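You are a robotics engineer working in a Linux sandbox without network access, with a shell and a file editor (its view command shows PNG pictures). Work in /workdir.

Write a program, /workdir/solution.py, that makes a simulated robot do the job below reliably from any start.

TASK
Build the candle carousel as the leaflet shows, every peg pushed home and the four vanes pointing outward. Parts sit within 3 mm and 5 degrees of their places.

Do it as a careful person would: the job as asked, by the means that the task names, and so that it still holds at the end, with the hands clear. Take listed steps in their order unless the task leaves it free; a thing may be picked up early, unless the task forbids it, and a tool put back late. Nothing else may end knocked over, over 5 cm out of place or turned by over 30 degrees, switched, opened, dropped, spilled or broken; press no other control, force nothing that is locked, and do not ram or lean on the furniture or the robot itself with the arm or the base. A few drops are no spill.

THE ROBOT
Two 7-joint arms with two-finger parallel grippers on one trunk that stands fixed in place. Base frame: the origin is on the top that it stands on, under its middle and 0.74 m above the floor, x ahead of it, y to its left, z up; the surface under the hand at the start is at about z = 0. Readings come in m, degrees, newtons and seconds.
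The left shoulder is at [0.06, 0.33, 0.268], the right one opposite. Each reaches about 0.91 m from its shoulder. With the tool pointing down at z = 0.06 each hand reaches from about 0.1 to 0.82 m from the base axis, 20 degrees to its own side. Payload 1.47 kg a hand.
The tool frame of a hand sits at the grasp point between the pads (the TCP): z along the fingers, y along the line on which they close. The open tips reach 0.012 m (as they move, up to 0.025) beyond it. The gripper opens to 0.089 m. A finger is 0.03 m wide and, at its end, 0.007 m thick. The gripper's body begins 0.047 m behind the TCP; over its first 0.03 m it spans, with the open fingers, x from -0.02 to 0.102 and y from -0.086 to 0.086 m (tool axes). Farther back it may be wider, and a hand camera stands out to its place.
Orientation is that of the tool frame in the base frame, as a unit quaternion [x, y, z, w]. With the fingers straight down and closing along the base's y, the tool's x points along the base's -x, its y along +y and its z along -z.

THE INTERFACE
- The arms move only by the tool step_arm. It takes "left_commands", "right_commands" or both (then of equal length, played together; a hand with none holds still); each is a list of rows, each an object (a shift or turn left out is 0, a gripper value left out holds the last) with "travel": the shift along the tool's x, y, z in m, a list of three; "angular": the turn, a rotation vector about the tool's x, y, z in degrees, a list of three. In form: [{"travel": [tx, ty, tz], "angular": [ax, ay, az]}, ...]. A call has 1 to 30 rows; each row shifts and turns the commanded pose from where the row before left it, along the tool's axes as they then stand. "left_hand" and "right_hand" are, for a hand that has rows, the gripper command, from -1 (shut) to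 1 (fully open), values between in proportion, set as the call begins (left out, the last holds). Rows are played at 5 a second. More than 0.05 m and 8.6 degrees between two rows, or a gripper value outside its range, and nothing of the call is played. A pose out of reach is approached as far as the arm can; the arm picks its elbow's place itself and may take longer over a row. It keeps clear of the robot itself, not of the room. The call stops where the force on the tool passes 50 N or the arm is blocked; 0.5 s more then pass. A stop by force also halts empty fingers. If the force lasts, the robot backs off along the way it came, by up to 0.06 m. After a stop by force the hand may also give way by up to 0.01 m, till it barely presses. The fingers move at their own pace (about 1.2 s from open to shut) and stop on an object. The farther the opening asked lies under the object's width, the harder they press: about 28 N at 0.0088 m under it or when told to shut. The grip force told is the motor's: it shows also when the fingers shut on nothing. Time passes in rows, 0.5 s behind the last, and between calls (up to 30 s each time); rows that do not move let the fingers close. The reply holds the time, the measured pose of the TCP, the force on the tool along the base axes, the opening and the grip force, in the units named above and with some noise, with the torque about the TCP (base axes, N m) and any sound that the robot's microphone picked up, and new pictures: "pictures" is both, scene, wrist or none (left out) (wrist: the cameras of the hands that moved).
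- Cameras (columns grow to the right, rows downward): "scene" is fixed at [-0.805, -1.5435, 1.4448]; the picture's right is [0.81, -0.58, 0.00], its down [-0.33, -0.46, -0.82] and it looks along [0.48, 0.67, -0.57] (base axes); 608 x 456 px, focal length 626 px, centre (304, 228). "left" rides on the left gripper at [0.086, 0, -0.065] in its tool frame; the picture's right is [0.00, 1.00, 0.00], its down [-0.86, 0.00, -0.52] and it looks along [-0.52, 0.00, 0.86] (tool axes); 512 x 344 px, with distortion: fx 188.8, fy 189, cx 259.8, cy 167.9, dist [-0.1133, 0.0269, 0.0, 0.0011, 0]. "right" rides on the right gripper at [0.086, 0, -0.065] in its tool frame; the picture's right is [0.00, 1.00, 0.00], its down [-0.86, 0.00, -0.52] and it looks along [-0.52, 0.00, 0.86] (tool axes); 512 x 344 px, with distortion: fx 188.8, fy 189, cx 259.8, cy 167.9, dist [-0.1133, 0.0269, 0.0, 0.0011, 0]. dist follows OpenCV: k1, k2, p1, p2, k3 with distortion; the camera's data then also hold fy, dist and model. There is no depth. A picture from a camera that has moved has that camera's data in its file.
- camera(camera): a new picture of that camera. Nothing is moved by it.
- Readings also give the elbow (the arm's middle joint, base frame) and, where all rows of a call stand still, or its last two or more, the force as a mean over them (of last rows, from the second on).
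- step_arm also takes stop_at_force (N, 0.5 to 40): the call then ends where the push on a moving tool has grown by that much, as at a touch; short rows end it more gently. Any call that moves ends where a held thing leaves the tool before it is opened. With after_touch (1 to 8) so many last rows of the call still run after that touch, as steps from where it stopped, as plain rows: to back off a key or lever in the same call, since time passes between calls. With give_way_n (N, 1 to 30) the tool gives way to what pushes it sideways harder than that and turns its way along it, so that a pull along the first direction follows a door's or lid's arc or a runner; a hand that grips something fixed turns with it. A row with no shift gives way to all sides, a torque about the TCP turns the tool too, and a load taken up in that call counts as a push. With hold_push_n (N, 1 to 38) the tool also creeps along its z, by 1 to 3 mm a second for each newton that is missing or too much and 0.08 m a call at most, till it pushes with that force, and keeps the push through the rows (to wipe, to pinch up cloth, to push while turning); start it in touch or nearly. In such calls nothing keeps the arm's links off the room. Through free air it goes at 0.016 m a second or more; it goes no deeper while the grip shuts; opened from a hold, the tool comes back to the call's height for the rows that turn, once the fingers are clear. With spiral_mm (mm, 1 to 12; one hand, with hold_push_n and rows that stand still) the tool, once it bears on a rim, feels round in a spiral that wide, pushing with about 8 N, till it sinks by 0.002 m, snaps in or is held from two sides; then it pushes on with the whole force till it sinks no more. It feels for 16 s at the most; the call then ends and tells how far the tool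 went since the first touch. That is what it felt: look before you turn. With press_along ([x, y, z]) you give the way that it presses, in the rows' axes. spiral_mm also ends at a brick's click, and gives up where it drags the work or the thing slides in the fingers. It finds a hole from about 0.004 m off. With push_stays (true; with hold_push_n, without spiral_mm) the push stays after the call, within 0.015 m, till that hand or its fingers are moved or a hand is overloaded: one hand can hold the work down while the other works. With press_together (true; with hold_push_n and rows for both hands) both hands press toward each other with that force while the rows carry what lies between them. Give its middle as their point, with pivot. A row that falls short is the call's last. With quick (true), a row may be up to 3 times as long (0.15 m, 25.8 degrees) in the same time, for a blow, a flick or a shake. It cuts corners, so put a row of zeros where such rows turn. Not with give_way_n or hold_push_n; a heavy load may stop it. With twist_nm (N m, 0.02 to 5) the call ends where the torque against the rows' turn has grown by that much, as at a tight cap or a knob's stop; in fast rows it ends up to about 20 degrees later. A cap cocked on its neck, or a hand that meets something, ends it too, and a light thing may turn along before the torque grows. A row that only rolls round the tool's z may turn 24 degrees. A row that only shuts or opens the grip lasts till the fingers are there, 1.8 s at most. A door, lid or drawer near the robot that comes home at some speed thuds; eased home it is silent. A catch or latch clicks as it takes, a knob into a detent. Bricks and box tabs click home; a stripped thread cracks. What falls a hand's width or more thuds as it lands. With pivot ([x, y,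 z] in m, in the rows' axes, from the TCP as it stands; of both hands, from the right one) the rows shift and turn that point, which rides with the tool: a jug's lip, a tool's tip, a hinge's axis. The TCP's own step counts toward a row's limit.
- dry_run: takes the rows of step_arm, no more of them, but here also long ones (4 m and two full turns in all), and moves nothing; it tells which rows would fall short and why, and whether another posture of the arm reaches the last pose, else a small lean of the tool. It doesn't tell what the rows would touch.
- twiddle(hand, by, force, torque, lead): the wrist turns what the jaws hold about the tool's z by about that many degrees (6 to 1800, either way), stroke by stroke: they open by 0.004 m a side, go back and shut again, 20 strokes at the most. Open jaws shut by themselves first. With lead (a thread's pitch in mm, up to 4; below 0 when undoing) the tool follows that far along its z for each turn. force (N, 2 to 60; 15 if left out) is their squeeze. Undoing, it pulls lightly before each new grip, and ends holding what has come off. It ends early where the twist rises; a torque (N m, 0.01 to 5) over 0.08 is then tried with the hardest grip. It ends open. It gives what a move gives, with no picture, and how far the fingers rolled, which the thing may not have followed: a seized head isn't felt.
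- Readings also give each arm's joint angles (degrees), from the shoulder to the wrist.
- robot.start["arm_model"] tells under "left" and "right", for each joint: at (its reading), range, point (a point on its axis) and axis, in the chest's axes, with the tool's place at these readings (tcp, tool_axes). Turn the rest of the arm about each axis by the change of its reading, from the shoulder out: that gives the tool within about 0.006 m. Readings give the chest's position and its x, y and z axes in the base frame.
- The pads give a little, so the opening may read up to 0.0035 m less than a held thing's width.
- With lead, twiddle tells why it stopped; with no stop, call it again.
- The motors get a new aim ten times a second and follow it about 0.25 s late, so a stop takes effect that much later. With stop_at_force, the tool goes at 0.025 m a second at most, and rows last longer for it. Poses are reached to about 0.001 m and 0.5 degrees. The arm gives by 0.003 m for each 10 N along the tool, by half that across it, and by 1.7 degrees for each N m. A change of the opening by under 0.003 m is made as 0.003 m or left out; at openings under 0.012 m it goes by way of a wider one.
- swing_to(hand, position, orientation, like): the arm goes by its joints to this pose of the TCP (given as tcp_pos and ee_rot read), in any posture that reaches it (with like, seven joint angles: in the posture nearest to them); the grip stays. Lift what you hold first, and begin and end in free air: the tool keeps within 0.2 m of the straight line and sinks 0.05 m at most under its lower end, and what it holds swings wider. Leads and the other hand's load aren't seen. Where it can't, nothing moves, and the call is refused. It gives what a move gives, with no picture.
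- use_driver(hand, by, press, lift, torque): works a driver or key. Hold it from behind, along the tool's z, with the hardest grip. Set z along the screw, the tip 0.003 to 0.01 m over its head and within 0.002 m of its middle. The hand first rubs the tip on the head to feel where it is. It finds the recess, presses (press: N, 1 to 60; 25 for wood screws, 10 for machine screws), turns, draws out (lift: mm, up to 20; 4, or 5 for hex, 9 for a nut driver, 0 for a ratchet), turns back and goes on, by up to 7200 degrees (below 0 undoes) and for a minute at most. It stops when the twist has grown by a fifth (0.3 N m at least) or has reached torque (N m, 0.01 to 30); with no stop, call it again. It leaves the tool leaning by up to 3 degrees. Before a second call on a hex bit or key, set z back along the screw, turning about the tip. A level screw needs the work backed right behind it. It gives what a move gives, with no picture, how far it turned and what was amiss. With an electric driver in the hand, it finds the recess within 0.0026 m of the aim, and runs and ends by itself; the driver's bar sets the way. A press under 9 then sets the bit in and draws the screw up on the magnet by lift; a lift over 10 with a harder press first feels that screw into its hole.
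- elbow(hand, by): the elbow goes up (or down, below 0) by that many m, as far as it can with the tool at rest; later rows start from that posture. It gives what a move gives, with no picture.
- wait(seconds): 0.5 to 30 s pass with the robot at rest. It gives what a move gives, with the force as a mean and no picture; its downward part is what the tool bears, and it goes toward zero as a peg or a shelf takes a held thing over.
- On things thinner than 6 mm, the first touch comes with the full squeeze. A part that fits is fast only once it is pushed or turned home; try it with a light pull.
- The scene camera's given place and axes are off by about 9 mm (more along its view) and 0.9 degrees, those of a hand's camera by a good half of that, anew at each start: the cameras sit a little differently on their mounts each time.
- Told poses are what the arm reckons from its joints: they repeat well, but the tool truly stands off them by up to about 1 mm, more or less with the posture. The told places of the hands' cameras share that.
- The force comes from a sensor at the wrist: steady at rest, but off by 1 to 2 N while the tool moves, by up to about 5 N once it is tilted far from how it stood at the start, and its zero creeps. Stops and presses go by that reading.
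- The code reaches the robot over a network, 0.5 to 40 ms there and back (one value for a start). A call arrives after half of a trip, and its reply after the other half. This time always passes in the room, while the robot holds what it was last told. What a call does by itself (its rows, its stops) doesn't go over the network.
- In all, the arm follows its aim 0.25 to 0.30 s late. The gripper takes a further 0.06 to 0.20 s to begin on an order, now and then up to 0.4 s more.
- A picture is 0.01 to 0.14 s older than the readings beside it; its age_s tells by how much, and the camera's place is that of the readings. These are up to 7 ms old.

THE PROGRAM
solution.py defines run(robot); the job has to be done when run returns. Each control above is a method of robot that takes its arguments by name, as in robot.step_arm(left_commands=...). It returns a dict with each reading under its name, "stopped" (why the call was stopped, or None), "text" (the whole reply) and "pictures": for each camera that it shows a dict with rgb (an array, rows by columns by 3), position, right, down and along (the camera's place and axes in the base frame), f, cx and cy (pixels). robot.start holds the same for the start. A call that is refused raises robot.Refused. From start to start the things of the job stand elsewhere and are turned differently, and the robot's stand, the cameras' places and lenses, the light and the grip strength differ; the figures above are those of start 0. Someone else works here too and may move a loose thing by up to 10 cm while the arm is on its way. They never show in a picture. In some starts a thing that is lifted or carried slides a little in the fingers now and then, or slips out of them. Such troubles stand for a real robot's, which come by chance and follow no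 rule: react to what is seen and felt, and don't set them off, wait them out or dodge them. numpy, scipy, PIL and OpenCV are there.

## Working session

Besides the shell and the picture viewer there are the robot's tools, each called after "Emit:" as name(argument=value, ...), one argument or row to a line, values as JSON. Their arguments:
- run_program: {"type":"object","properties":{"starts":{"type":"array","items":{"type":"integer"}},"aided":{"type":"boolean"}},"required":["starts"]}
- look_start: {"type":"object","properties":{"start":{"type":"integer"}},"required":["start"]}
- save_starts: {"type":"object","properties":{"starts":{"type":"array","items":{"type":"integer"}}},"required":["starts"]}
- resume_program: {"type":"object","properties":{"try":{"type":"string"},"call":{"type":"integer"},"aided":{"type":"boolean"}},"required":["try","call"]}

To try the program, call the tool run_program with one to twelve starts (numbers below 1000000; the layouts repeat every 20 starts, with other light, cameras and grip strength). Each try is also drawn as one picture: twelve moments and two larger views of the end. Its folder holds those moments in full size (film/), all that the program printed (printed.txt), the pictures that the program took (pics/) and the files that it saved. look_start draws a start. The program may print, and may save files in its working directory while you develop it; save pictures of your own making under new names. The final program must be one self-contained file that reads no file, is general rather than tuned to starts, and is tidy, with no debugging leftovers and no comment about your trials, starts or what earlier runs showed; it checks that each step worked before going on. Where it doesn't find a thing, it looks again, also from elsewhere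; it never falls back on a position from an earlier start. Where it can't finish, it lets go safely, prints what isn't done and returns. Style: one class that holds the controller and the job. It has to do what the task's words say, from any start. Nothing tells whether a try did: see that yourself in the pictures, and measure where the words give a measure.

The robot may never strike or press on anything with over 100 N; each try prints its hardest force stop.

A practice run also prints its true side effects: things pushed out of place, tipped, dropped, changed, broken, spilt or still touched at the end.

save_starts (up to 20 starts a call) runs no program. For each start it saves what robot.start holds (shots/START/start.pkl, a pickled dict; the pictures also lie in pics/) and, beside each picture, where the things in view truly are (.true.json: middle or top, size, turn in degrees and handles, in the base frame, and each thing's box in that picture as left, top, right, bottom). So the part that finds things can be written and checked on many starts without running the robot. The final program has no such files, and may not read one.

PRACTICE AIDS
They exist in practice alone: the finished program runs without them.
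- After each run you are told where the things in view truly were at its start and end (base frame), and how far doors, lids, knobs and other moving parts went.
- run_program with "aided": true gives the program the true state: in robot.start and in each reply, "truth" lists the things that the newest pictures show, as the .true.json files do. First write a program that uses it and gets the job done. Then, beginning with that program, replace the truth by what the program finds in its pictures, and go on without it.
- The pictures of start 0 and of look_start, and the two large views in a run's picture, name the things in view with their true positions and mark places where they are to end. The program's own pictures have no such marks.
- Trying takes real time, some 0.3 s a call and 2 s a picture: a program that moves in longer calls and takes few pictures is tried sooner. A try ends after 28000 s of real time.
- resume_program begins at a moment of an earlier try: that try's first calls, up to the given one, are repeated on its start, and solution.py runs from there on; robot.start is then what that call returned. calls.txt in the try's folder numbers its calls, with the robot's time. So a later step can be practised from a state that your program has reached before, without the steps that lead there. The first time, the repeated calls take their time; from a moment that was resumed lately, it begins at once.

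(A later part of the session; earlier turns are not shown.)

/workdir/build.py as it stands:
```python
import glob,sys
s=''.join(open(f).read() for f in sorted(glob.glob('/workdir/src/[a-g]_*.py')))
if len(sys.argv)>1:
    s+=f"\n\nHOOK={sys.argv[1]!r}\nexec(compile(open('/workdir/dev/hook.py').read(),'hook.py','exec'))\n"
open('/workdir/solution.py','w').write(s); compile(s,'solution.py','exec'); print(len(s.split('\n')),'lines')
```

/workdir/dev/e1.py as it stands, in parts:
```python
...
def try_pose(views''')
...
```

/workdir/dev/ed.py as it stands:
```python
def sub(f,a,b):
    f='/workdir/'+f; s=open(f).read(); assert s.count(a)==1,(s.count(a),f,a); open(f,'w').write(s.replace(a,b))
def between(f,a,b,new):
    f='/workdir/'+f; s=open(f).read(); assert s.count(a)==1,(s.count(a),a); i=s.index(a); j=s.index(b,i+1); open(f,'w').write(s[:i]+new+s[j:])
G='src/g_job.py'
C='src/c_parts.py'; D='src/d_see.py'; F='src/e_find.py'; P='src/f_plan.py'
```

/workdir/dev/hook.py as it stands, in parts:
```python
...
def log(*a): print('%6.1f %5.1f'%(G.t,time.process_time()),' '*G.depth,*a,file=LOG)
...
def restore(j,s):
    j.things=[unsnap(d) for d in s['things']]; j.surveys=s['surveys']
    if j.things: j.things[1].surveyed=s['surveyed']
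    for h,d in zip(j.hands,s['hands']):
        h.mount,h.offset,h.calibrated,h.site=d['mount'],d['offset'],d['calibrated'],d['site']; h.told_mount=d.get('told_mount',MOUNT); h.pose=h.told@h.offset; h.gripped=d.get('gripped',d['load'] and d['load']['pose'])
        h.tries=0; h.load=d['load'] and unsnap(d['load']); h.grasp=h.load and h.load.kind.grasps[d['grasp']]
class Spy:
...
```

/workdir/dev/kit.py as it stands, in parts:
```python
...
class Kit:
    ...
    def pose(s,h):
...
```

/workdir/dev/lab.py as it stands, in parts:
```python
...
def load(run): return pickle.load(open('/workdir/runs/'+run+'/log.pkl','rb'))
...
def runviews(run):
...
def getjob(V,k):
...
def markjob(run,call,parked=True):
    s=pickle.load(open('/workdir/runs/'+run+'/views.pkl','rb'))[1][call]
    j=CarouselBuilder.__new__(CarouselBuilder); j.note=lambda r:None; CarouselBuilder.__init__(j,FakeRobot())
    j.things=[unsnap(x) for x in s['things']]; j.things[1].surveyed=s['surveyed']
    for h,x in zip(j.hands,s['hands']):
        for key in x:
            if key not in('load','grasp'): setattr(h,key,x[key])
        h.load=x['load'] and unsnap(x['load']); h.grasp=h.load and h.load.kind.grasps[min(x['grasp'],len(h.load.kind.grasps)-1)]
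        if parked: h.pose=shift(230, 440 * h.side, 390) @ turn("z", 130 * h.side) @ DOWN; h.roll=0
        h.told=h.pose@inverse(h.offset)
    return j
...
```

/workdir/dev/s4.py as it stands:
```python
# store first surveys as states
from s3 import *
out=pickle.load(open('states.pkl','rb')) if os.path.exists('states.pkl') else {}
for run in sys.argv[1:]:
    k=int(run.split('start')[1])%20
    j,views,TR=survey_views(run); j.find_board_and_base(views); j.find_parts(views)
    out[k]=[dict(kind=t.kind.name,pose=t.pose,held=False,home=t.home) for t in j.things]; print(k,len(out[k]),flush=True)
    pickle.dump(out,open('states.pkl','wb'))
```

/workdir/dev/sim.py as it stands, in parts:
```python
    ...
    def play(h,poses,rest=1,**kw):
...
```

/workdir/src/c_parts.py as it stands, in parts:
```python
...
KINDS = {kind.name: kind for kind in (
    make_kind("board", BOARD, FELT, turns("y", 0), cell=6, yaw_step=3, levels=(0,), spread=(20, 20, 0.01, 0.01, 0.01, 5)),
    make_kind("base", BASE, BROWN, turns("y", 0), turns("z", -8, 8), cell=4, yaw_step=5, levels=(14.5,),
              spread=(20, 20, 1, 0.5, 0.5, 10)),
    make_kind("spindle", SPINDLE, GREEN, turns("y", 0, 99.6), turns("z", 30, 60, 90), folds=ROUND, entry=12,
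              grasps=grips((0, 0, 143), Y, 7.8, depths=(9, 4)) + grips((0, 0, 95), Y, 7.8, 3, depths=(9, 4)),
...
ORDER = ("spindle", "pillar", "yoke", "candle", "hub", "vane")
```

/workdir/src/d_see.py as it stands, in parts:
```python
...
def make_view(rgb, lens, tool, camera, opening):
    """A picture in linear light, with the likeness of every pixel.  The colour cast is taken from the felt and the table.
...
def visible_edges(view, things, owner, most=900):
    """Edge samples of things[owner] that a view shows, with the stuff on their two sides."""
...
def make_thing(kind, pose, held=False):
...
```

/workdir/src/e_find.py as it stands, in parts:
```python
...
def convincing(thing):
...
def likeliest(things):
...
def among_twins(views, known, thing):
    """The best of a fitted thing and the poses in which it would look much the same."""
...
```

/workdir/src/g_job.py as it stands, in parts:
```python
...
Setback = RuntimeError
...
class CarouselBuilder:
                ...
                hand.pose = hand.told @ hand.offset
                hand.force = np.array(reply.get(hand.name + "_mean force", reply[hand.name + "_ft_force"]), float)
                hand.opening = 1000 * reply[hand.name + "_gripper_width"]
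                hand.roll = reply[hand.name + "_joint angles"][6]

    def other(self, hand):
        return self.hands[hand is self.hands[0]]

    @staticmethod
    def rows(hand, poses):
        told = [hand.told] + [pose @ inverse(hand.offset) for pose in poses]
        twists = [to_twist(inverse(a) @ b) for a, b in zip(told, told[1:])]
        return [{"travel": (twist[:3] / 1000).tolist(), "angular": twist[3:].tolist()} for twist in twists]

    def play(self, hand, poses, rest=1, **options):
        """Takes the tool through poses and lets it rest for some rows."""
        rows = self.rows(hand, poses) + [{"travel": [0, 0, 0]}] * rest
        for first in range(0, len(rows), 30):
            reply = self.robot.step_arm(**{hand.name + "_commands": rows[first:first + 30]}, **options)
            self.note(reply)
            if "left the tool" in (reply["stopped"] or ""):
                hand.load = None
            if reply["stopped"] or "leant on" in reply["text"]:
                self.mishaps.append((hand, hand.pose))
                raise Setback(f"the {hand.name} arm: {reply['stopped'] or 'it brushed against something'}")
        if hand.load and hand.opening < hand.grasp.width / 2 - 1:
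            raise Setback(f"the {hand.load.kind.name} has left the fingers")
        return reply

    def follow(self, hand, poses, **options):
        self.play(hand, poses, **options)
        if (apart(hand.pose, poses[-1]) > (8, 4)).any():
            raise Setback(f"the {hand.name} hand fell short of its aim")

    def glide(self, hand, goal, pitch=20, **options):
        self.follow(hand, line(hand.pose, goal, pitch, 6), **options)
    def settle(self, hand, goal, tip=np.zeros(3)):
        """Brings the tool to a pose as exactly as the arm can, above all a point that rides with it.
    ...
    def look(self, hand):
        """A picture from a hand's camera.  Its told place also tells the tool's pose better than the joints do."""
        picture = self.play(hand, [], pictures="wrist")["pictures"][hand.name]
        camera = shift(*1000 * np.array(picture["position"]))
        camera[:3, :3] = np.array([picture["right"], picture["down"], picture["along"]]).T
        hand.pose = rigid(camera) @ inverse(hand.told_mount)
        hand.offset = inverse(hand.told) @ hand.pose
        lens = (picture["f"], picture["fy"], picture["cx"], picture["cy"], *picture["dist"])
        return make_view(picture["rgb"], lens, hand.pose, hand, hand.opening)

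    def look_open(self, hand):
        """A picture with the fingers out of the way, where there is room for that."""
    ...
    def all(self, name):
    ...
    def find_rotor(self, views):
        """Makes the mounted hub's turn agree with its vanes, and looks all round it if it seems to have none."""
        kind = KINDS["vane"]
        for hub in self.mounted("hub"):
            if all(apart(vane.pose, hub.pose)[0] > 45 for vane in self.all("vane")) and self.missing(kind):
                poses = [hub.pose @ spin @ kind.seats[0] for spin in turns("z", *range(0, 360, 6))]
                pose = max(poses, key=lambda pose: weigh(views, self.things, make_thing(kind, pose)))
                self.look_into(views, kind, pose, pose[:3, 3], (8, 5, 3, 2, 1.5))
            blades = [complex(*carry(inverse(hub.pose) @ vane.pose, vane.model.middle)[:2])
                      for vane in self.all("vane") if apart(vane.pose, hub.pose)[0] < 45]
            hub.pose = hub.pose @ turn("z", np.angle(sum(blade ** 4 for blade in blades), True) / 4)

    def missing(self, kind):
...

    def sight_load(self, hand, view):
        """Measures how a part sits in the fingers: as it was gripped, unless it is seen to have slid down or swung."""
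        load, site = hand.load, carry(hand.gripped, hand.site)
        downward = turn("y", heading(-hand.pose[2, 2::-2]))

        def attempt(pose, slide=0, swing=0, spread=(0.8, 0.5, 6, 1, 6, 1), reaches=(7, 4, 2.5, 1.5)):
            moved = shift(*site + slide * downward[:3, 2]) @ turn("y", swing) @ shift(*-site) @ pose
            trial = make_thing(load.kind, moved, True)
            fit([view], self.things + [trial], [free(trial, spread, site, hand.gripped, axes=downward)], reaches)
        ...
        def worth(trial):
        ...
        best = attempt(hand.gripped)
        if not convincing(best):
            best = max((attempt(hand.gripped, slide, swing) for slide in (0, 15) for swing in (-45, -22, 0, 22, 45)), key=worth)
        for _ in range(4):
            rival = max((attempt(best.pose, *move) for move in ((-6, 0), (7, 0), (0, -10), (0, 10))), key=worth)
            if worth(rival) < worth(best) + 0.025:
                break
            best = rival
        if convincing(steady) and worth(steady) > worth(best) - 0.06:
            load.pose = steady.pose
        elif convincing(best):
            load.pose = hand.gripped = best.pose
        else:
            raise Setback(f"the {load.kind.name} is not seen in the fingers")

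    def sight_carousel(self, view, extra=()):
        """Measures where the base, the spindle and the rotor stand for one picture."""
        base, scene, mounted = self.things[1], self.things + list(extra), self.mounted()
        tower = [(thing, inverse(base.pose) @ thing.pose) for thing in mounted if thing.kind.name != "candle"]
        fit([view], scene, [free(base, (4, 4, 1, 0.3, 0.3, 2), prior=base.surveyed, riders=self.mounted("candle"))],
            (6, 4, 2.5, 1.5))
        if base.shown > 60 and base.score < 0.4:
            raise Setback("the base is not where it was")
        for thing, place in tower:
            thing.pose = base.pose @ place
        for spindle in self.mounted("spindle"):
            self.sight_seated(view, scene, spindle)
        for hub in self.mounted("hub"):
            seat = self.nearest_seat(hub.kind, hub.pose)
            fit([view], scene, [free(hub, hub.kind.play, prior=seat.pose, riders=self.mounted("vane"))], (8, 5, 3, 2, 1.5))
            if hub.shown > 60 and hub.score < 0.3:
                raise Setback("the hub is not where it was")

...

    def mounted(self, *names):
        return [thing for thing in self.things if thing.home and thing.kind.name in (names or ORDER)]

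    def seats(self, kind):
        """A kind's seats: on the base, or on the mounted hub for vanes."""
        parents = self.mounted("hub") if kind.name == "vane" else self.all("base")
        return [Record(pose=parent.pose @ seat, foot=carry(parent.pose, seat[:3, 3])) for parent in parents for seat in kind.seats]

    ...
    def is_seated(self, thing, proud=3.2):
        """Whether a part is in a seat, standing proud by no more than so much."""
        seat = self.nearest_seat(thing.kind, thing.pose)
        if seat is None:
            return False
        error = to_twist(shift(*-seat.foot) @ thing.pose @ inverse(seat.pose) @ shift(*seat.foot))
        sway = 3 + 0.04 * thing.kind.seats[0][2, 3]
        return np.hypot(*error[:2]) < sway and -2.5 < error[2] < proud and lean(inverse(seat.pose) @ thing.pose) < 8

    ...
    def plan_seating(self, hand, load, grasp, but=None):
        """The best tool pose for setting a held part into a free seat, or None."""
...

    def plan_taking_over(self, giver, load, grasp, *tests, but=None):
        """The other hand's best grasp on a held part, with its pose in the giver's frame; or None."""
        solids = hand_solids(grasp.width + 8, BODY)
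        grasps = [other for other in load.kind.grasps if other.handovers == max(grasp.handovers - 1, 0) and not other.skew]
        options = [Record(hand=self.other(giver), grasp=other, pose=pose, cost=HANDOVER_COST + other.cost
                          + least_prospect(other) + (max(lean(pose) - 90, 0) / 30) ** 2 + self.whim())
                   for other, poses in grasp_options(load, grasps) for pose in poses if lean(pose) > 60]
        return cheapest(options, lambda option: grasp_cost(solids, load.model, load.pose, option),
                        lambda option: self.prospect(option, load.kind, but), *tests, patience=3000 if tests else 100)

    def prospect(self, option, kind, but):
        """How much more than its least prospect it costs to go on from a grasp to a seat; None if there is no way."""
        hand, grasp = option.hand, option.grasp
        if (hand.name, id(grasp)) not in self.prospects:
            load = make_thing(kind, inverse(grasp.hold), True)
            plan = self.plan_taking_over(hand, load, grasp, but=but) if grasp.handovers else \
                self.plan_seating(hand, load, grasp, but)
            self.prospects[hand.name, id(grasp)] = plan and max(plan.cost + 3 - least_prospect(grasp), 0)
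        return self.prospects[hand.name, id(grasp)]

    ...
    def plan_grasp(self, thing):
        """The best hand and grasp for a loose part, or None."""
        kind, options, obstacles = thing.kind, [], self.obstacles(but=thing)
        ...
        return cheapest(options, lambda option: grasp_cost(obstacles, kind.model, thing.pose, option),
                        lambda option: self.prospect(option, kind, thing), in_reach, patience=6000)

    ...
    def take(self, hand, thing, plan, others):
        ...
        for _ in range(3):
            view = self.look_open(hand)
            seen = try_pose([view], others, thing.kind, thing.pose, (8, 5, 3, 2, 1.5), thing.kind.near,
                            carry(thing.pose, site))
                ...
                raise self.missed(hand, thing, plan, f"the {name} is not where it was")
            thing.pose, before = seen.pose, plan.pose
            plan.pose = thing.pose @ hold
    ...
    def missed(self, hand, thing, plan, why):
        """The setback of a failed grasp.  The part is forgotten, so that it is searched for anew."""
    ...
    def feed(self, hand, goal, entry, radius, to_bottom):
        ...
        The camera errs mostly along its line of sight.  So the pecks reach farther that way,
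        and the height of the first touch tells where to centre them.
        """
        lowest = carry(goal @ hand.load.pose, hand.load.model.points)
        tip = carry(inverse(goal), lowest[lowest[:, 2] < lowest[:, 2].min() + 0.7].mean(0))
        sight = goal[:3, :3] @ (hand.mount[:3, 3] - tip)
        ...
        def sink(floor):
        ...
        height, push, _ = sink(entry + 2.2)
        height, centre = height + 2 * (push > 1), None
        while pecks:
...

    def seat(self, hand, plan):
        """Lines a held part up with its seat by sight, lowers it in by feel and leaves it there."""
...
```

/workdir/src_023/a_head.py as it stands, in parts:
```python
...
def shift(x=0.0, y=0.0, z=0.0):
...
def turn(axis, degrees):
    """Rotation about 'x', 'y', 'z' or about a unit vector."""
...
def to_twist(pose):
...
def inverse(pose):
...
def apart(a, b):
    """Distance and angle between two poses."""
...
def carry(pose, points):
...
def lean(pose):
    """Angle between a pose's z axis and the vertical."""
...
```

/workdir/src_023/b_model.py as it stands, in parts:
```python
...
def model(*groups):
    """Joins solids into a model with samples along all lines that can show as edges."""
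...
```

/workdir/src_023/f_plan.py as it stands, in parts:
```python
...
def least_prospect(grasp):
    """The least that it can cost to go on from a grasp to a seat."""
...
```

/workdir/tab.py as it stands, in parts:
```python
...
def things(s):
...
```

View /workdir/pics/a.png

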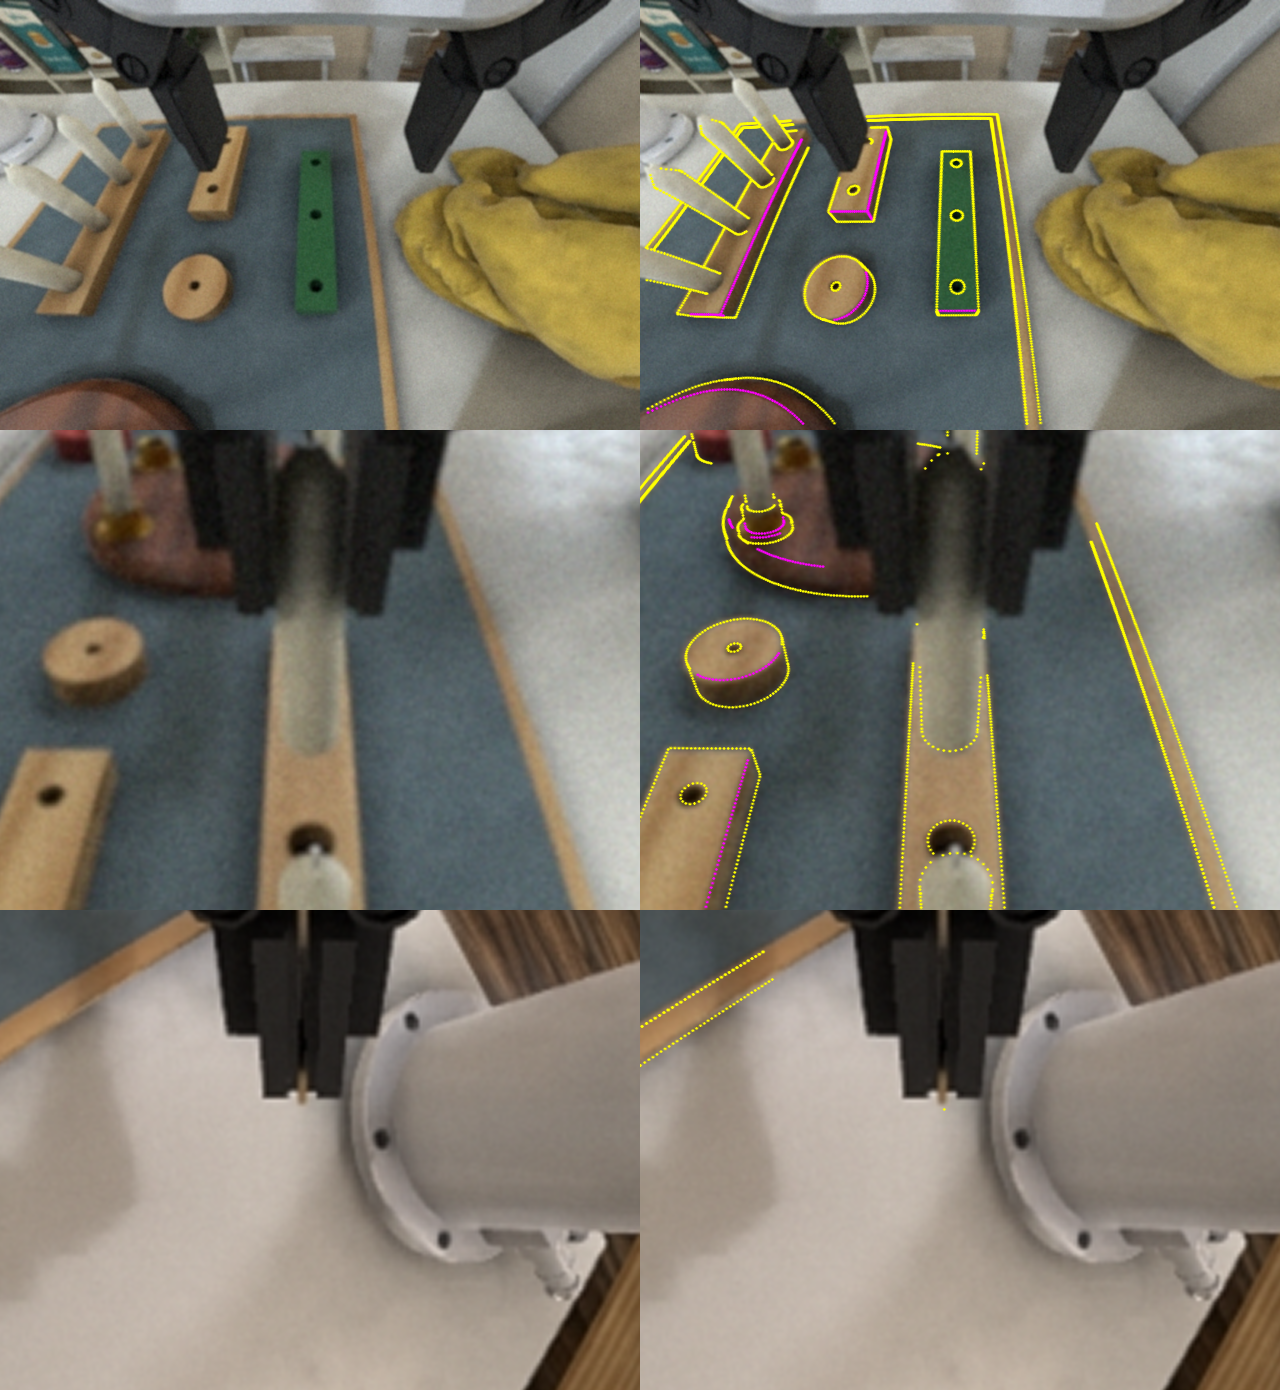

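```bash
cd /workdir/dev; cat > t5.py <<'E'
from lab import *
import lab
for a in sys.argv[1:]:
    run,k=a.split(':'); V=runviews(run); j,h,v=getjob(V,int(k))
    _c=convincing
    def cv(t): print('  sc %.2f c %.2f n %.0f'%(t.score,t.colour,t.shown),to_twist(inverse(h.gripped)@t.pose).round(1)); return _c(t)
    lab.convincing=cv; print(a)
    try: j.sight_load(h,v)
    except Exception as e: print(e)
    lab.convincing=_c
E
timeout 100 python3 t5.py 025_start208:48 025_start212:76 025_start217:57 025_start217:58 025_start217:59 025_start217:154 025_start217:156
cat > t6.py <<'E'
from lab import *
V=runviews('025_start217'); j,h,v=getjob(V,57)
for name in ORDER:
    kind=KINDS[name]; out={}
    t0=time.time()
    for g in kind.grasps:
        if g.skew or (name=='hub' and abs(g.pose[0,1])>.01 and abs(g.pose[2,1])<.9): continue
        v.opening=g.width; n=visible_edges(v,[make_thing(kind,inverse(g.hold),True)],0).weight.sum()
        out.setdefault((tuple(g.site.round().astype(int).tolist()),g.width,g.handovers),[]).append(n)
    print(name,'%.1f s'%(time.time()-t0))
    for k,n in out.items(): print('  ',k,len(n),np.percentile(n,[0,10,25,50,75]).round())
E
timeout 200 python3 t6.py
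```

```text
025_start208:48
  sc 0.42 c 0.81 n 39 [-0.1  1.4 -0.3  1.4  0.1  0. ]
  sc 0.34 c 0.81 n 36 [ 0.   0.1 -0.1  0.1 -0.   0. ]
  sc 0.42 c 0.81 n 39 [-0.1  1.4 -0.3  1.4  0.1  0. ]
the candle is not seen in the fingers
025_start212:76
  sc 0.00 c 0.64 n 0 [ 0. -0.  0. -0.  0. -0.]
  sc 0.00 c 0.64 n 0 [-0. -0.  0. -0.  0. -0.]
  sc 0.00 c 0.64 n 0 [ 0. -0.  0.  0.  0.  0.]
the vane is not seen in the fingers
025_start217:57
  sc 0.77 c 0.95 n 11 [-0.1  0.   0.4  0.   1.2 -0. ]
  sc 0.73 c 0.95 n 11 [-0.  0. -0.  0.  0. -0.]
025_start217:58
  sc 0.48 c 0.97 n 7 [-0.1 -0.   0.8 -0.   1.2 -0. ]
  sc 0.45 c 0.97 n 7 [ 0. -0.  0. -0.  0.  0.]
  sc 0.85 c 0.97 n 10 [ 0.2 -0.  -1.9 -0.  -6.3  0. ]
025_start217:59
  sc 0.90 c 0.97 n 17 [ 0.1 -0.  -0.5 -0.  -1.4  0. ]
  sc 0.76 c 0.97 n 9 [ 0.1 -0.   0.  -0.  -0.   0. ]
  sc 0.90 c 0.97 n 17 [ 0.1 -0.  -0.5 -0.  -1.4  0. ]
025_start217:154
  sc 0.36 c 0.94 n 21 [ 0.4 -0.  -2.4 -0.  -3.2 -0. ]
  sc 0.12 c 0.94 n 21 [ 0.  -0.   0.1 -0.  -0.  -0. ]
  sc 0.45 c 0.96 n 17 [-0.6  0.   5.6 -0.   1.6  0. ]
025_start217:156
  sc 0.45 c 0.97 n 18 [-0.  -0.   0.8 -0.   0.6 -0. ]
  sc 0.48 c 0.97 n 19 [-0.1  0.  -0.1  0.  -0.  -0. ]
  sc 0.75 c 0.97 n 30 [ 0.3  0.1 -9.9  0.1 -6.4 -0.2]
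spindle 2.2 s
   ((0, 0, 143), 7.8, 0) 88 [ 31.  40.  65. 193. 299.]
   ((0, 0, 143), 7.8, 1) 104 [ 0. 23. 33. 42. 96.]
   ((0, 0, 95), 7.8, 0) 88 [ 41.  88. 113. 188. 262.]
   ((0, 0, 95), 7.8, 1) 104 [ 33.  56.  84. 100. 132.]
pillar 2.8 s
   ((0, 0, 108), 16, 0) 88 [ 29.  63.  76. 115. 166.]
   ((0, 0, 108), 16, 1) 104 [ 18.  33.  42.  75. 110.]
   ((0, 0, 69), 16, 0) 66 [ 43.  66.  81.  96. 121.]
   ((0, 0, 69), 16, 1) 78 [ 43.  66.  84. 105. 133.]
yoke 1.8 s
   ((0, 0, 8), 24, 0) 66 [ 50.  82.  97. 119. 145.]
   ((0, 0, 8), 24, 1) 78 [ 50.  70.  88. 117. 150.]
   ((44, 0, 8), 24, 1) 144 [ 32.  44.  58. 108. 172.]
   ((44, 0, 8), 16, 1) 144 [ 11.  23.  36.  67. 121.]
candle 1.0 s
   ((0, 0, 56), 14, 0) 88 [16. 20. 25. 37. 62.]
   ((0, 0, 56), 14, 1) 104 [ 2.  6. 13. 26. 48.]
   ((0, 0, 14), 14, 1) 144 [ 9. 15. 22. 34. 55.]
hub 2.5 s
   ((0, 0, 10), 57, 0) 66 [ 72.  88. 105. 254. 275.]
   ((0, 0, 10), 57, 1) 78 [ 72.  87. 103. 115. 133.]
   ((17, 0, 10), 20, 1) 144 [13. 13. 38. 65. 83.]
   ((16, 7, 10), 20, 1) 144 [13. 13. 40. 65. 84.]
   ((12, 12, 10), 20, 1) 144 [13. 13. 38. 65. 83.]
   ((7, 16, 10), 20, 1) 144 [13. 13. 40. 65. 84.]
vane 2.7 s
   ((10, 0, 6), 12, 0) 44 [11. 11. 17. 33. 38.]
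   ((10, 0, 6), 12, 2) 148 [ 11.  26.  35.  89. 125.]
   ((20, 0, 6), 11.2, 2) 192 [15. 35. 46. 65. 92.]
   ((70, -10, 1), 1.6, 1) 144 [  1.   3.  30.  62. 115.]
   ((70, 10, 11), 1.6, 1) 144 [  1.   2.  28.  62. 118.]
   ((0, 0, -8), 6.6, 1) 288 [  4.   9.  48. 114. 141.]
```

```bash
cd /workdir/dev; cat > e5.py <<'E'
from ed import *
# seats and rotor
sub(G,'lean(inverse(seat.pose) @ thing.pose) < 8','lean(inverse(seat.pose) @ thing.pose) < 12')
sub(G,'''            if all(apart(vane.pose, hub.pose)[0] > 45 for vane in self.all("vane")) and self.missing(kind):''','''            if not self.vanes_on(hub) and self.missing(kind):''')
sub(G,'''            blades = [complex(*carry(inverse(hub.pose) @ vane.pose, vane.model.middle)[:2])
                      for vane in self.all("vane") if apart(vane.pose, hub.pose)[0] < 45]
''','''            blades = [complex(*carry(inverse(hub.pose) @ vane.pose, vane.model.middle)[:2]) for vane in self.vanes_on(hub)]
''')
sub(G,'''riders=self.mounted("vane"))], (8, 5, 3, 2, 1.5))''','''riders=self.vanes_on(hub))], (8, 5, 3, 2, 1.5))''')
sub(G,'''    def seats(self, kind):''','''    def vanes_on(self, hub):
        return [vane for vane in self.all("vane") if apart(vane.pose, hub.pose)[0] < 45]

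    def seats(self, kind):''')
sub(G,'''        base, scene, mounted = self.things[1], self.things + list(extra), self.mounted()
        tower = [(thing, inverse(base.pose) @ thing.pose) for thing in mounted if thing.kind.name != "candle"]
''','''        base, scene = self.things[1], self.things + list(extra)
        tower = self.mounted("spindle", "pillar", "yoke", "hub") + sum(map(self.vanes_on, self.mounted("hub")), [])
        places = [inverse(base.pose) @ thing.pose for thing in tower]
''')
sub(G,'''        for thing, place in tower:''','''        for thing, place in zip(tower, places):''')
sub(G,'''    def mounted(self, *names):
        return [thing for thing in self.things if thing.home and thing.kind.name in (names or ORDER)]''','''    def mounted(self, *names):
        return [thing for thing in self.things if thing.home and thing.kind.name in names]''')
# load
between(G,'''        if convincing(steady) and worth(steady) > worth(best) - 0.06:''','''    def sight_carousel''','''        if convincing(steady) and (worth(steady) > worth(best) - 0.06 or best.shown < 15):
            load.pose = steady.pose
        elif convincing(best):
            load.pose = hand.gripped = best.pose
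        elif steady.shown > 5 and (steady.colour < 0.75 or steady.score < 0.25):
            raise Setback(f"the {load.kind.name} is not seen in the fingers")

''')
# visibility of a grasp
sub(G,'''        return make_view(picture["rgb"], lens, hand.pose, hand, hand.opening)''','''        hand.view = make_view(picture["rgb"], lens, hand.pose, hand, hand.opening)
        return hand.view''')
sub(G,'''        """How much more than its least prospect it costs to go on from a grasp to a seat; None if there is no way."""''',
'''        """How much more than its least prospect it costs to go on from a grasp to a seat; None if there is no way.

        A grasp that hides the part from the hand's camera costs more.
        """''')
sub(G,'''            self.prospects[hand.name, id(grasp)] = plan and max(plan.cost + 3 - least_prospect(grasp), 0)
''','''            shown = visible_edges(Record(**{**vars(hand.view), "opening": grasp.width}), [load], 0).weight.sum()
            self.prospects[hand.name, id(grasp)] = plan and max(plan.cost + 3 - least_prospect(grasp), 0) + 30 * np.exp(-shown / 6)
''')
# patience
sub(G,'def plan_taking_over(self, giver, load, grasp, *tests, but=None):','def plan_taking_over(self, giver, load, grasp, *tests, but=None, patience=3000):')
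sub(G,'*tests, patience=3000 if tests else 100)','*tests, patience=patience)')
sub(G,'self.plan_taking_over(hand, load, grasp, but=but) if','self.plan_taking_over(hand, load, grasp, but=but, patience=100) if')
sub(G,'in_reach, patience=6000)','in_reach, patience=6000 * (1 + min(self.setbacks, 5)))')
# close look
between(G,'''            view = self.look_open(hand)
            seen = try_pose''','''            thing.pose, before = seen.pose, plan.pose''','''            seen = self.sight_part(self.look_open(hand), others, thing, site, handed or thing.home)
            if handed and not convincing(seen):
                break
            if not convincing(seen):
                raise self.missed(hand, thing, plan, f"the {name} is not where it was")
''')
sub(G,'''    def sight_load(self, hand, view):''','''    @staticmethod
    def sight_part(view, others, thing, site, fixed):
        """Measures where a part lies.  Unless it is fixed, it may also lie a little aside or another way up."""
        kind = thing.kind

        def attempt(pose):
            return try_pose([view], others, kind, pose, (8, 5, 3, 2, 1.5), kind.near, carry(pose, site))

        seen = attempt(thing.pose)
        if fixed:
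            return seen
        rival = likeliest([among_twins([view], others, seen)] + [attempt(shift(*6 * way) @ thing.pose) for way in (X, -X, Y, -Y)])
        if not convincing(rival) or rival.score < seen.score + 0.08:
            return seen
        if apart(rival.pose, thing.pose)[1] > 12:
            thing.pose = rival.pose
            raise Setback(f"the {kind.name} lies otherwise than it seemed")
        return rival

    def sight_load(self, hand, view):''')
# jam
sub(G,'''        and the height of the first touch tells where to centre them.
        """
''','''        and the height of the first touch tells where to centre them.
        A vane that sticks in the mouth of its hole sits askew in the fingers, and is tried at other tilts.
        """
''')
between(G,'''        height, centre = height + 2 * (push > 1), None''','''    def seat(self''','''        height, centre, tilts = height + 2 * (push > 1), None, []
        deep, shallow = (6, entry - 2.5) if hand.load.kind.name == "vane" else (min(entry - 3, 11), -np.inf)
        while pecks:
            peck, tilt = pecks.pop(0), tilts.pop(0) if tilts else 0
            self.settle(hand, shift(*peck + height * Z) @ goal @ shift(*tip) @ turn("y", tilt) @ shift(*-tip), tip)
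            height, push, side = sink(-4 if to_bottom else 0)
            if height < deep:
                self.play(hand, [shift(z=max(push - 1, 0) / 3) @ hand.pose])
                return push > 2 or not to_bottom
            if height < shallow and not tilt:
                pecks, tilts, centre = [peck] * 4, [4, -4, 8, -8], peck
            elif centre is None and abs(height - entry) < 4 and side < 1:
                centre = (height - entry + 0.2) * sight * (1, 1, 0) / max(sight[2], 60)
                pecks = [centre + peck for peck in [np.zeros(3)] + pecks if np.linalg.norm(centre + peck) > 0.3]
            rise = entry + 1.5 - height if height < shallow else 2
            self.play(hand, [shift(z=rise + push / 3) @ hand.pose])
            height += rise
        return False

''')
E
python3 e5.py; grep -n 'mounted()' ../src/*.py; cat sim.py | head -60
```

```text
# planning only: the whole job from stored first surveys
from lab import *
import lab
S=pickle.load(open('states.pkl','rb')); verbose='-v' in sys.argv
def tl(p): return '%.0f'%(180-lean(p))
for k in [int(a) for a in sys.argv[1:] if a[0]!='-'] or sorted(S):
    j=CarouselBuilder.__new__(CarouselBuilder); j.note=lambda r:None; CarouselBuilder.__init__(j,FakeRobot())
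    j.things=[unsnap(x) for x in S[k]]; out=[]; t0=time.process_time()
    if '-vanes' in sys.argv:
        for n in ORDER[:-1]:
            for t in j.all(n): t.pose=j.free_seats(t.kind)[0].pose; t.home=True
    def move(h,pose): h.pose=h.told=pose
    def play(h,poses,rest=1,**kw):
        if len(poses): move(h,poses[-1])
    j.play=play
    for h in j.hands: h.roll=0; h.opening=89; move(h,shift(230, 440 * h.side, 390) @ turn("z", 130 * h.side) @ DOWN)
    try:
      while j.undone():
        kind=KINDS[j.undone()[0]]
        for h in j.hands: j.park(h)
        p=j.plan_pick(kind)
        if p is None: out.append('NO PLAN '+kind.name); pickle.dump([dict(kind=t.kind.name,pose=t.pose,held=False,home=t.home) for t in j.things],open(f'/tmp/dead{k}.pkl','wb')); break
        h=p.hand; s=f"{kind.name[:2]}{h.name[0].upper()}{tl(p.pose)}{'s'*bool(p.grasp.skew)}"
        if verbose: print(kind.name,h.name,brief(p.pose),p.grasp.site,p.opening,'%.1f'%p.cost)
        h.opening=p.opening; j.travel(h,backed(p.pose))
        j.things=[t for t in j.things if t is not p.thing]; h.load=make_thing(kind,inverse(p.grasp.hold)@p.grasp.pose@inverse(p.pose)@p.thing.pose,True); h.grasp=p.grasp; h.opening=p.grasp.width
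        move(h,shift(z=60)@p.pose)
        while h.grasp.handovers:
            j.prospects={}; tk=j.plan_taking_over(h,h.load,h.grasp); m=tk and j.plan_meeting(h,tk)
            if not m: raise RuntimeError(s+' NO MEETING')
            j.travel(h,m.pose); g=h; h=j.other(g); h.opening=tk.opening; j.travel(h,backed(m.pose@tk.pose)); move(h,m.pose@tk.pose)
            h.load=make_thing(kind,inverse(tk.pose)@g.load.pose,True); h.grasp=tk.grasp; h.opening=h.grasp.width; g.load=None; move(g,backed(g.pose)); j.park(g); s+='[x%.0f]>H%.0f'%(g.grasp.site[0],m.cost)
        st=j.plan_seating(h,h.load,h.grasp)
        if not st: out.append(s+' NO SEAT'); break
        if verbose: print('   seat',brief(st.pose),'%.1f'%st.cost)
        j.travel(h,shift(z=kind.entry+kind.hover)@st.pose@shift(y=kind.aside))
        t=make_thing(kind,st.pose@h.load.pose); t.home=True; j.things.append(t); h.load=None; move(h,backed(st.pose)); h.opening=89 if crowding(j.obstacles(h),[h.pose],89,6) is not None else 25
        out.append(s+'/%s:%.0f'%(tl(st.pose),p.cost))
    except RuntimeError as e: out.append(repr(e))
    print(k,' '.join(out),'cpu %.0f'%(time.process_time()-t0),flush=True)
```

```bash
cd /workdir/dev; cat > e6.py <<'E'
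from ed import *
sub(G,'height, centre, tilts = height + 2 * (push > 1), None, []','height, centre, tilts = height + 2 * (push > 1), None, None')
sub(G,'''            if height < shallow and not tilt:
                pecks, tilts, centre = [peck] * 4, [4, -4, 8, -8], peck
            elif centre is None and abs''','''            if height < shallow and tilts is None:
                pecks[:0], tilts = [peck] * 4, [4, -4, 8, -8]
            elif centre is None and not tilts and abs''')
E
python3 e6.py
sed -i 's/^    j.things=\[unsnap(x) for x in S\[k\]\]; out=\[\]/    for h in j.hands: h.view=Record(lens=(188.8,189,259.8,167.9,-0.1133,0.0269,0,0.0011,0),image=np.zeros((344,512)),camera=h)\n&/' sim.py
sed -i 's/^        h.tries=0; h.load=d/        h.view=Record(lens=(188.8,189,259.8,167.9,-0.1133,0.0269,0,0.0011,0),image=np.zeros((344,512)),camera=h)\n&/' hook.py
sed -i 's/^        if parked: h.pose=/        h.view=Record(lens=(188.8,189,259.8,167.9,-0.1133,0.0269,0,0.0011,0),image=np.zeros((344,512)),camera=h)\n&/' lab.py
cat > x5.py <<'E'
# a wrong swing of the held vane that the camera does not correct
signs=iter([6,-6,9,-4])
_seat=j.seat
def seat(hand,plan):
    s=next(signs); site=carry(hand.gripped,hand.site); log('INJECT',s)
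    hand.load.pose=hand.gripped=shift(*site)@turn('y',s*1.0)@shift(*-site)@hand.load.pose
    tipz=carry(hand.load.pose,(0,0,-14)); true=carry(shift(*site)@turn('y',-s*1.0)@shift(*-site)@hand.load.pose,(0,0,-14))
    hand.load.pose=hand.gripped=shift(*(true-tipz))@hand.load.pose
    j.sight_load=lambda h,v:None
    try: _seat(hand,j.plan_seating(hand,hand.load,hand.grasp))
    finally: del j.sight_load
j.seat=seat
E
grep '== pick vane\|== deliver' ../runs/025_start213/log.txt | tail -9; (timeout 500 python3 sim.py -vanes 0 1 2 3 4 5 6 7 8 9 > /tmp/a.txt &); timeout 500 python3 sim.py -vanes 10 11 12 13 14 15 16 17 18 19; sleep 15; cat /tmp/a.txt
```

```text
 730.5  87.2  == deliver left call 511
 787.9  89.2  == pick vane call 558
 814.0  91.7  == deliver right call 580
 850.2  93.6  == pick vane call 609
 879.3  95.4  == deliver right call 631
 916.4  97.6  == pick vane call 661
 945.6  99.6  == deliver right call 683
 982.3 101.8  == pick vane call 711
1013.4 103.8  == deliver right call 737
10 vaR3/0:8 vaR3/0:14 vaR13/0:13 vaR3/0:23 cpu 3
11 vaR4/0:11 vaL16[x20]>H10[x70]>H11/0:57 vaR3/0:8 vaR3/0:9 cpu 8
12 vaR26[x20]>H11[x70]>H12/0:65 vaR3/0:10 vaR3/0:9 vaR44[x70]>H18/0:44 cpu 8
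13 vaR6/0:11 vaR3/0:10 vaR20/15:18 vaR3/0:14 cpu 4
14 vaR42[x70]>H19/0:46 vaR3/0:13 vaR3/0:10 vaL11s/0:21 cpu 4
15 vaR3/0:8 vaR2/0:11 vaR2/0:10 vaR31/30:37 cpu 3
0 vaR3/0:8 vaR3/0:10 vaR3/0:9 vaR46[x70]>H17/0:49 cpu 3
1 vaR3/0:8 vaR3/0:12 vaR3/0:10 vaL18[x20]>H8[x70]>H11/0:71 cpu 17
2 vaR18/15:15 vaR3/0:14 vaR3/0:10 vaL12s/0:37 cpu 3
3 vaR3/0:8 vaR3/0:13 vaR3/0:10 vaL15/0:23 cpu 3
4 vaR27[x20]>H11[x70]>H12/0:66 vaR3/0:13 vaR2/0:9 vaR41[x70]>H24/0:49 cpu 8
5 vaR3/0:8 vaR3/0:11 vaR2/0:9 vaR45[x0]>H24/0:44 cpu 5
6 vaR3/0:8 vaR3/0:15 vaR31/30:25 vaR3/0:21 cpu 3Traceback (most recent call last):
  File "/workdir/dev/sim.py", line 9, in <module>
    j.things=[unsnap(x) for x in S[k]]; out=[]; t0=time.process_time()
                                 ~^^^
KeyError: 16
```

```bash
cd /workdir/dev; cat /tmp/a.txt | tail -4; timeout 300 python3 s4.py 022_start216 025_start217 021_start218 021_start219; timeout 250 python3 sim.py -vanes 16 17 18 19; cd ..; python3 build.py 'most=3;from=025_start213:580;exec=x5.py'
```

```text
6 vaR3/0:8 vaR3/0:15 vaR31/30:25 vaR3/0:21 cpu 3
7 vaR3/0:12 vaR3/0:8 vaR13/0:12 vaR3/0:8 cpu 2
8 vaR3/0:8 vaR3/0:10 vaR3/0:10 vaR25/15:28 cpu 3
9 vaR4/0:13 vaR3/0:16 vaR31/0:23 vaR3/0:21 cpu 4
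16 15
17 15
18 15
19 15
16 vaR3/0:8 vaR3/0:11 vaR3/0:10 vaR16/15:27 cpu 3
17 vaR33/30:28 vaR4/0:12 vaR42[x70]>H24/0:46 vaR10s/0:22 cpu 4
18 vaR4/0:12 vaR4/0:11 vaR3/0:10 vaR46[x70]>H20/0:50 cpu 4
19 vaR4/0:11 vaR3/0:9 vaR3/0:9 vaR18[x0]>H30/0:39 cpu 7
1834 lines
```

Emit:
resume_program(
  try="025_start213",
  call=580,
  aided=true,
)

```text
start 213: the program ran to its end; ended at 1107 s after 188 calls; force stops 0; side effects: none; picture: runs/026_start213/film.png
truly, at the start (base frame, m): carousel base middle [0.282, 0.02, 0.028], turned -98.0 degrees; tree spindle middle [0.347, 0.169, 0.102], turned -26.0 degrees; turned pillar middle [0.365, 0.24, 0.082], turned -90.0 degrees; turned pillar middle [0.365, 0.295, 0.082], turned -90.0 degrees; yoke bar middle [0.445, 0.215, 0.02], turned -90.0 degrees; rotor hub middle [0.453, 0.052, 0.022], turned 9.0 degrees; wooden vane middle [0.216, -0.23, 0.017], turned -156.0 degrees; wooden vane middle [0.269, -0.134, 0.024], turned -161.0 degrees; wooden vane middle [0.385, -0.203, 0.028], turned -90.0 degrees; wooden vane middle [0.445, -0.203, 0.028], turned -90.0 degrees; carousel candle middle [0.28, 0.165, 0.05], turned -90.0 degrees; carousel candle middle [0.28, 0.21, 0.05], turned -90.0 degrees; carousel candle middle [0.28, 0.255, 0.05], turned -90.0 degrees; carousel candle middle [0.28, 0.3, 0.05], turned -90.0 degrees; yellow t-shirt middle [0.624, 0.186, 0.035], its own corners (two of the hem, then the upper outer ends) [[0.648, 0.126, 0.001], [0.601, 0.177, 0.001], [0.635, 0.292, 0.001], [0.663, 0.21, 0.001]], the middle of its top edge [0.645, 0.202, 0.077], 17% lying open; parts board middle [0.34, 0.025, 0.014], turned -90.0 degrees
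truly, at the end (base frame, m): carousel base middle [0.282, 0.02, 0.028], turned -98.0 degrees; tree spindle middle [0.282, 0.02, 0.118], turned -55.0 degrees; turned pillar middle [0.289, 0.069, 0.098], turned -9.0 degrees; yoke bar middle [0.282, 0.02, 0.161], turned -98.0 degrees; rotor hub middle [0.282, 0.02, 0.193], turned 129.0 degrees; wooden vane middle [0.215, -0.23, 0.017], turned -156.0 degrees; wooden vane middle [0.243, 0.067, 0.203], turned 129.0 degrees; wooden vane middle [0.234, -0.018, 0.205], turned -141.0 degrees; wooden vane middle [0.445, -0.203, 0.027], turned -90.0 degrees; carousel candle middle [0.224, -0.017, 0.066], turned 7.0 degrees; carousel candle middle [0.34, 0.056, 0.066], turned -38.0 degrees; carousel candle middle [0.236, 0.07, 0.066], turned 127.0 degrees; carousel candle middle [0.328, -0.03, 0.066], turned -83.0 degrees
Setback: the vane is not home.
Setback: the vane is not home.
Setback: the vane is not home.
Not done: vane.
```

```bash
cd /workdir; grep 'INJECT\|feed\|!!\|NOTE\|seated\|== \|plan \|vane \[' runs/026_start213/log.txt | cut -c1-520
```

```text
   0.0   1.0  == deliver right call 580
 815.1   1.4   load vane [ 267 -133   85] yaw -162 tilt 6.0 err [-1.6 -0.5  0.7] true -162/6.0 sc 0.76 n 38 c 0.92 moved [ 0.0 -0.0  0.0  0.0 -0.0  0.0]
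 815.1   1.4   INJECT 6
 853.0   2.0    feed True [0:0.0,0.2] (0.5,0.7,7.2|-0.2,-0.1,3.8) [2:-0.1,0.0] (-0.1,0.0,0.1|-0.2,-0.3,2.5) (-0.2,0.6,0.1|-0.3,-0.3,4.7) (-0.4,0.3,0.0|-0.4,-0.1,3.3)
 858.8   2.8   seated vane [243  67 203] yaw 129 tilt 2.8 err [-1.5 -0.3  1.2] true 129/3.0 sc 0.72 n 103 c 0.95
 858.8   2.8  == pick vane call 618
 865.5   3.4   plan ('right', '[ 384 -172   58] yaw -90 tilt 3', 'site', [10.0, 0.0, 6.0], 'w', 12, 30, 'ho', 0, 'cost 10.5') dry 8
 888.8   4.7   load vane [ 384 -205   86] yaw -91 tilt 6.2 err [-0.9 -1.5  0.4] true -91/6.0 sc 0.66 n 36 c 0.93 moved [-0.0 -0.0 -0.4  0.0 -0.4  0.2]
 888.8   4.7  == deliver right call 641
 889.9   5.1   load vane [ 384 -205   86] yaw -91 tilt 6.2 err [-0.8 -1.5  0.4] true -91/6.0 sc 0.65 n 36 c 0.92 moved [ 0.0 -0.0  0.0 -0.0 -0.0  0.0]
 889.9   5.1   INJECT -6
 915.0   5.9    feed True [2:0.2,0.1] (0.5,-0.1,4.9|-0.5,-0.1,3.2) (1.4,0.3,4.8|-1.1,-0.2,6.0) (0.9,-0.3,4.8|-0.7,0.1,3.2)
 920.9   6.6   !! seat RuntimeError('the vane is not home')
 970.3  15.3     vane [ 444 -203   28] yaw -89 tilt 7.7 err [-0.7 -0.2  1.0] true -90/6.0 sc -1.00 n -1 c -1.00 
 970.3  15.3     vane [ 215 -230   17] yaw -156 tilt 26.0 err [-0.5 -0.1  0.3] true -156/26.0 sc -1.00 n -1 c -1.00 
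 970.3  15.3     vane [242  66 204] yaw 129 tilt 2.6 err [-1.0  0.1  1.1] true 129/3.0 sc 0.76 n 135 c 0.95 HOME
 970.3  15.3     vane [234 -20 206] yaw -141 tilt 5.9 err [-0.4  0.5 -0.1] true -141/6.0 sc 0.72 n 107 c 0.96 
 970.3  15.3  == pick vane call 691
 984.7  16.1   plan ('left', '[257  -1 237] yaw -141 tilt 6', 'site', [10.0, 0.0, 6.0], 'w', 12, 30, 'ho', 0, 'cost 8.6') dry 22
1005.4  17.7   NOTE stopped in row 6 (left hand): the force on the tool changed by as much as was asked; the commanded pose now lies on the row's line, as far along as the tool got
1011.4  18.5  !! pick RuntimeError('the vane is not home')
1061.8  27.2     vane [ 444 -203   28] yaw -90 tilt 7.3 err [-0.6 -0.1  0.8] true -90/6.0 sc -1.00 n -1 c -1.00 
1061.8  27.2     vane [ 215 -230   17] yaw -156 tilt 25.9 err [-0.3  0.0 -0.1] true -156/26.0 sc -1.00 n -1 c -1.00 
1061.8  27.2     vane [243  67 204] yaw 129 tilt 2.7 err [-0.4 -0.1  0.7] true 129/3.0 sc 0.67 n 136 c 0.95 HOME
1061.8  27.2     vane [234 -19 206] yaw -141 tilt 4.8 err [-0.5  0.4  0.6] true -141/5.0 sc 0.64 n 111 c 0.97 
1061.8  27.2  == pick vane call 740
1075.9  27.9   plan ('right', '[257   0 236] yaw -141 tilt 5', 'site', [10.0, 0.0, 6.0], 'w', 12, 30, 'ho', 0, 'cost 12.0') dry 31
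1094.8  29.4   NOTE stopped in row 3 (right hand): the force on the tool changed by as much as was asked; the commanded pose now lies on the row's line, as far along as the tool got
1100.6  30.1  !! pick RuntimeError('the vane is not home')
```

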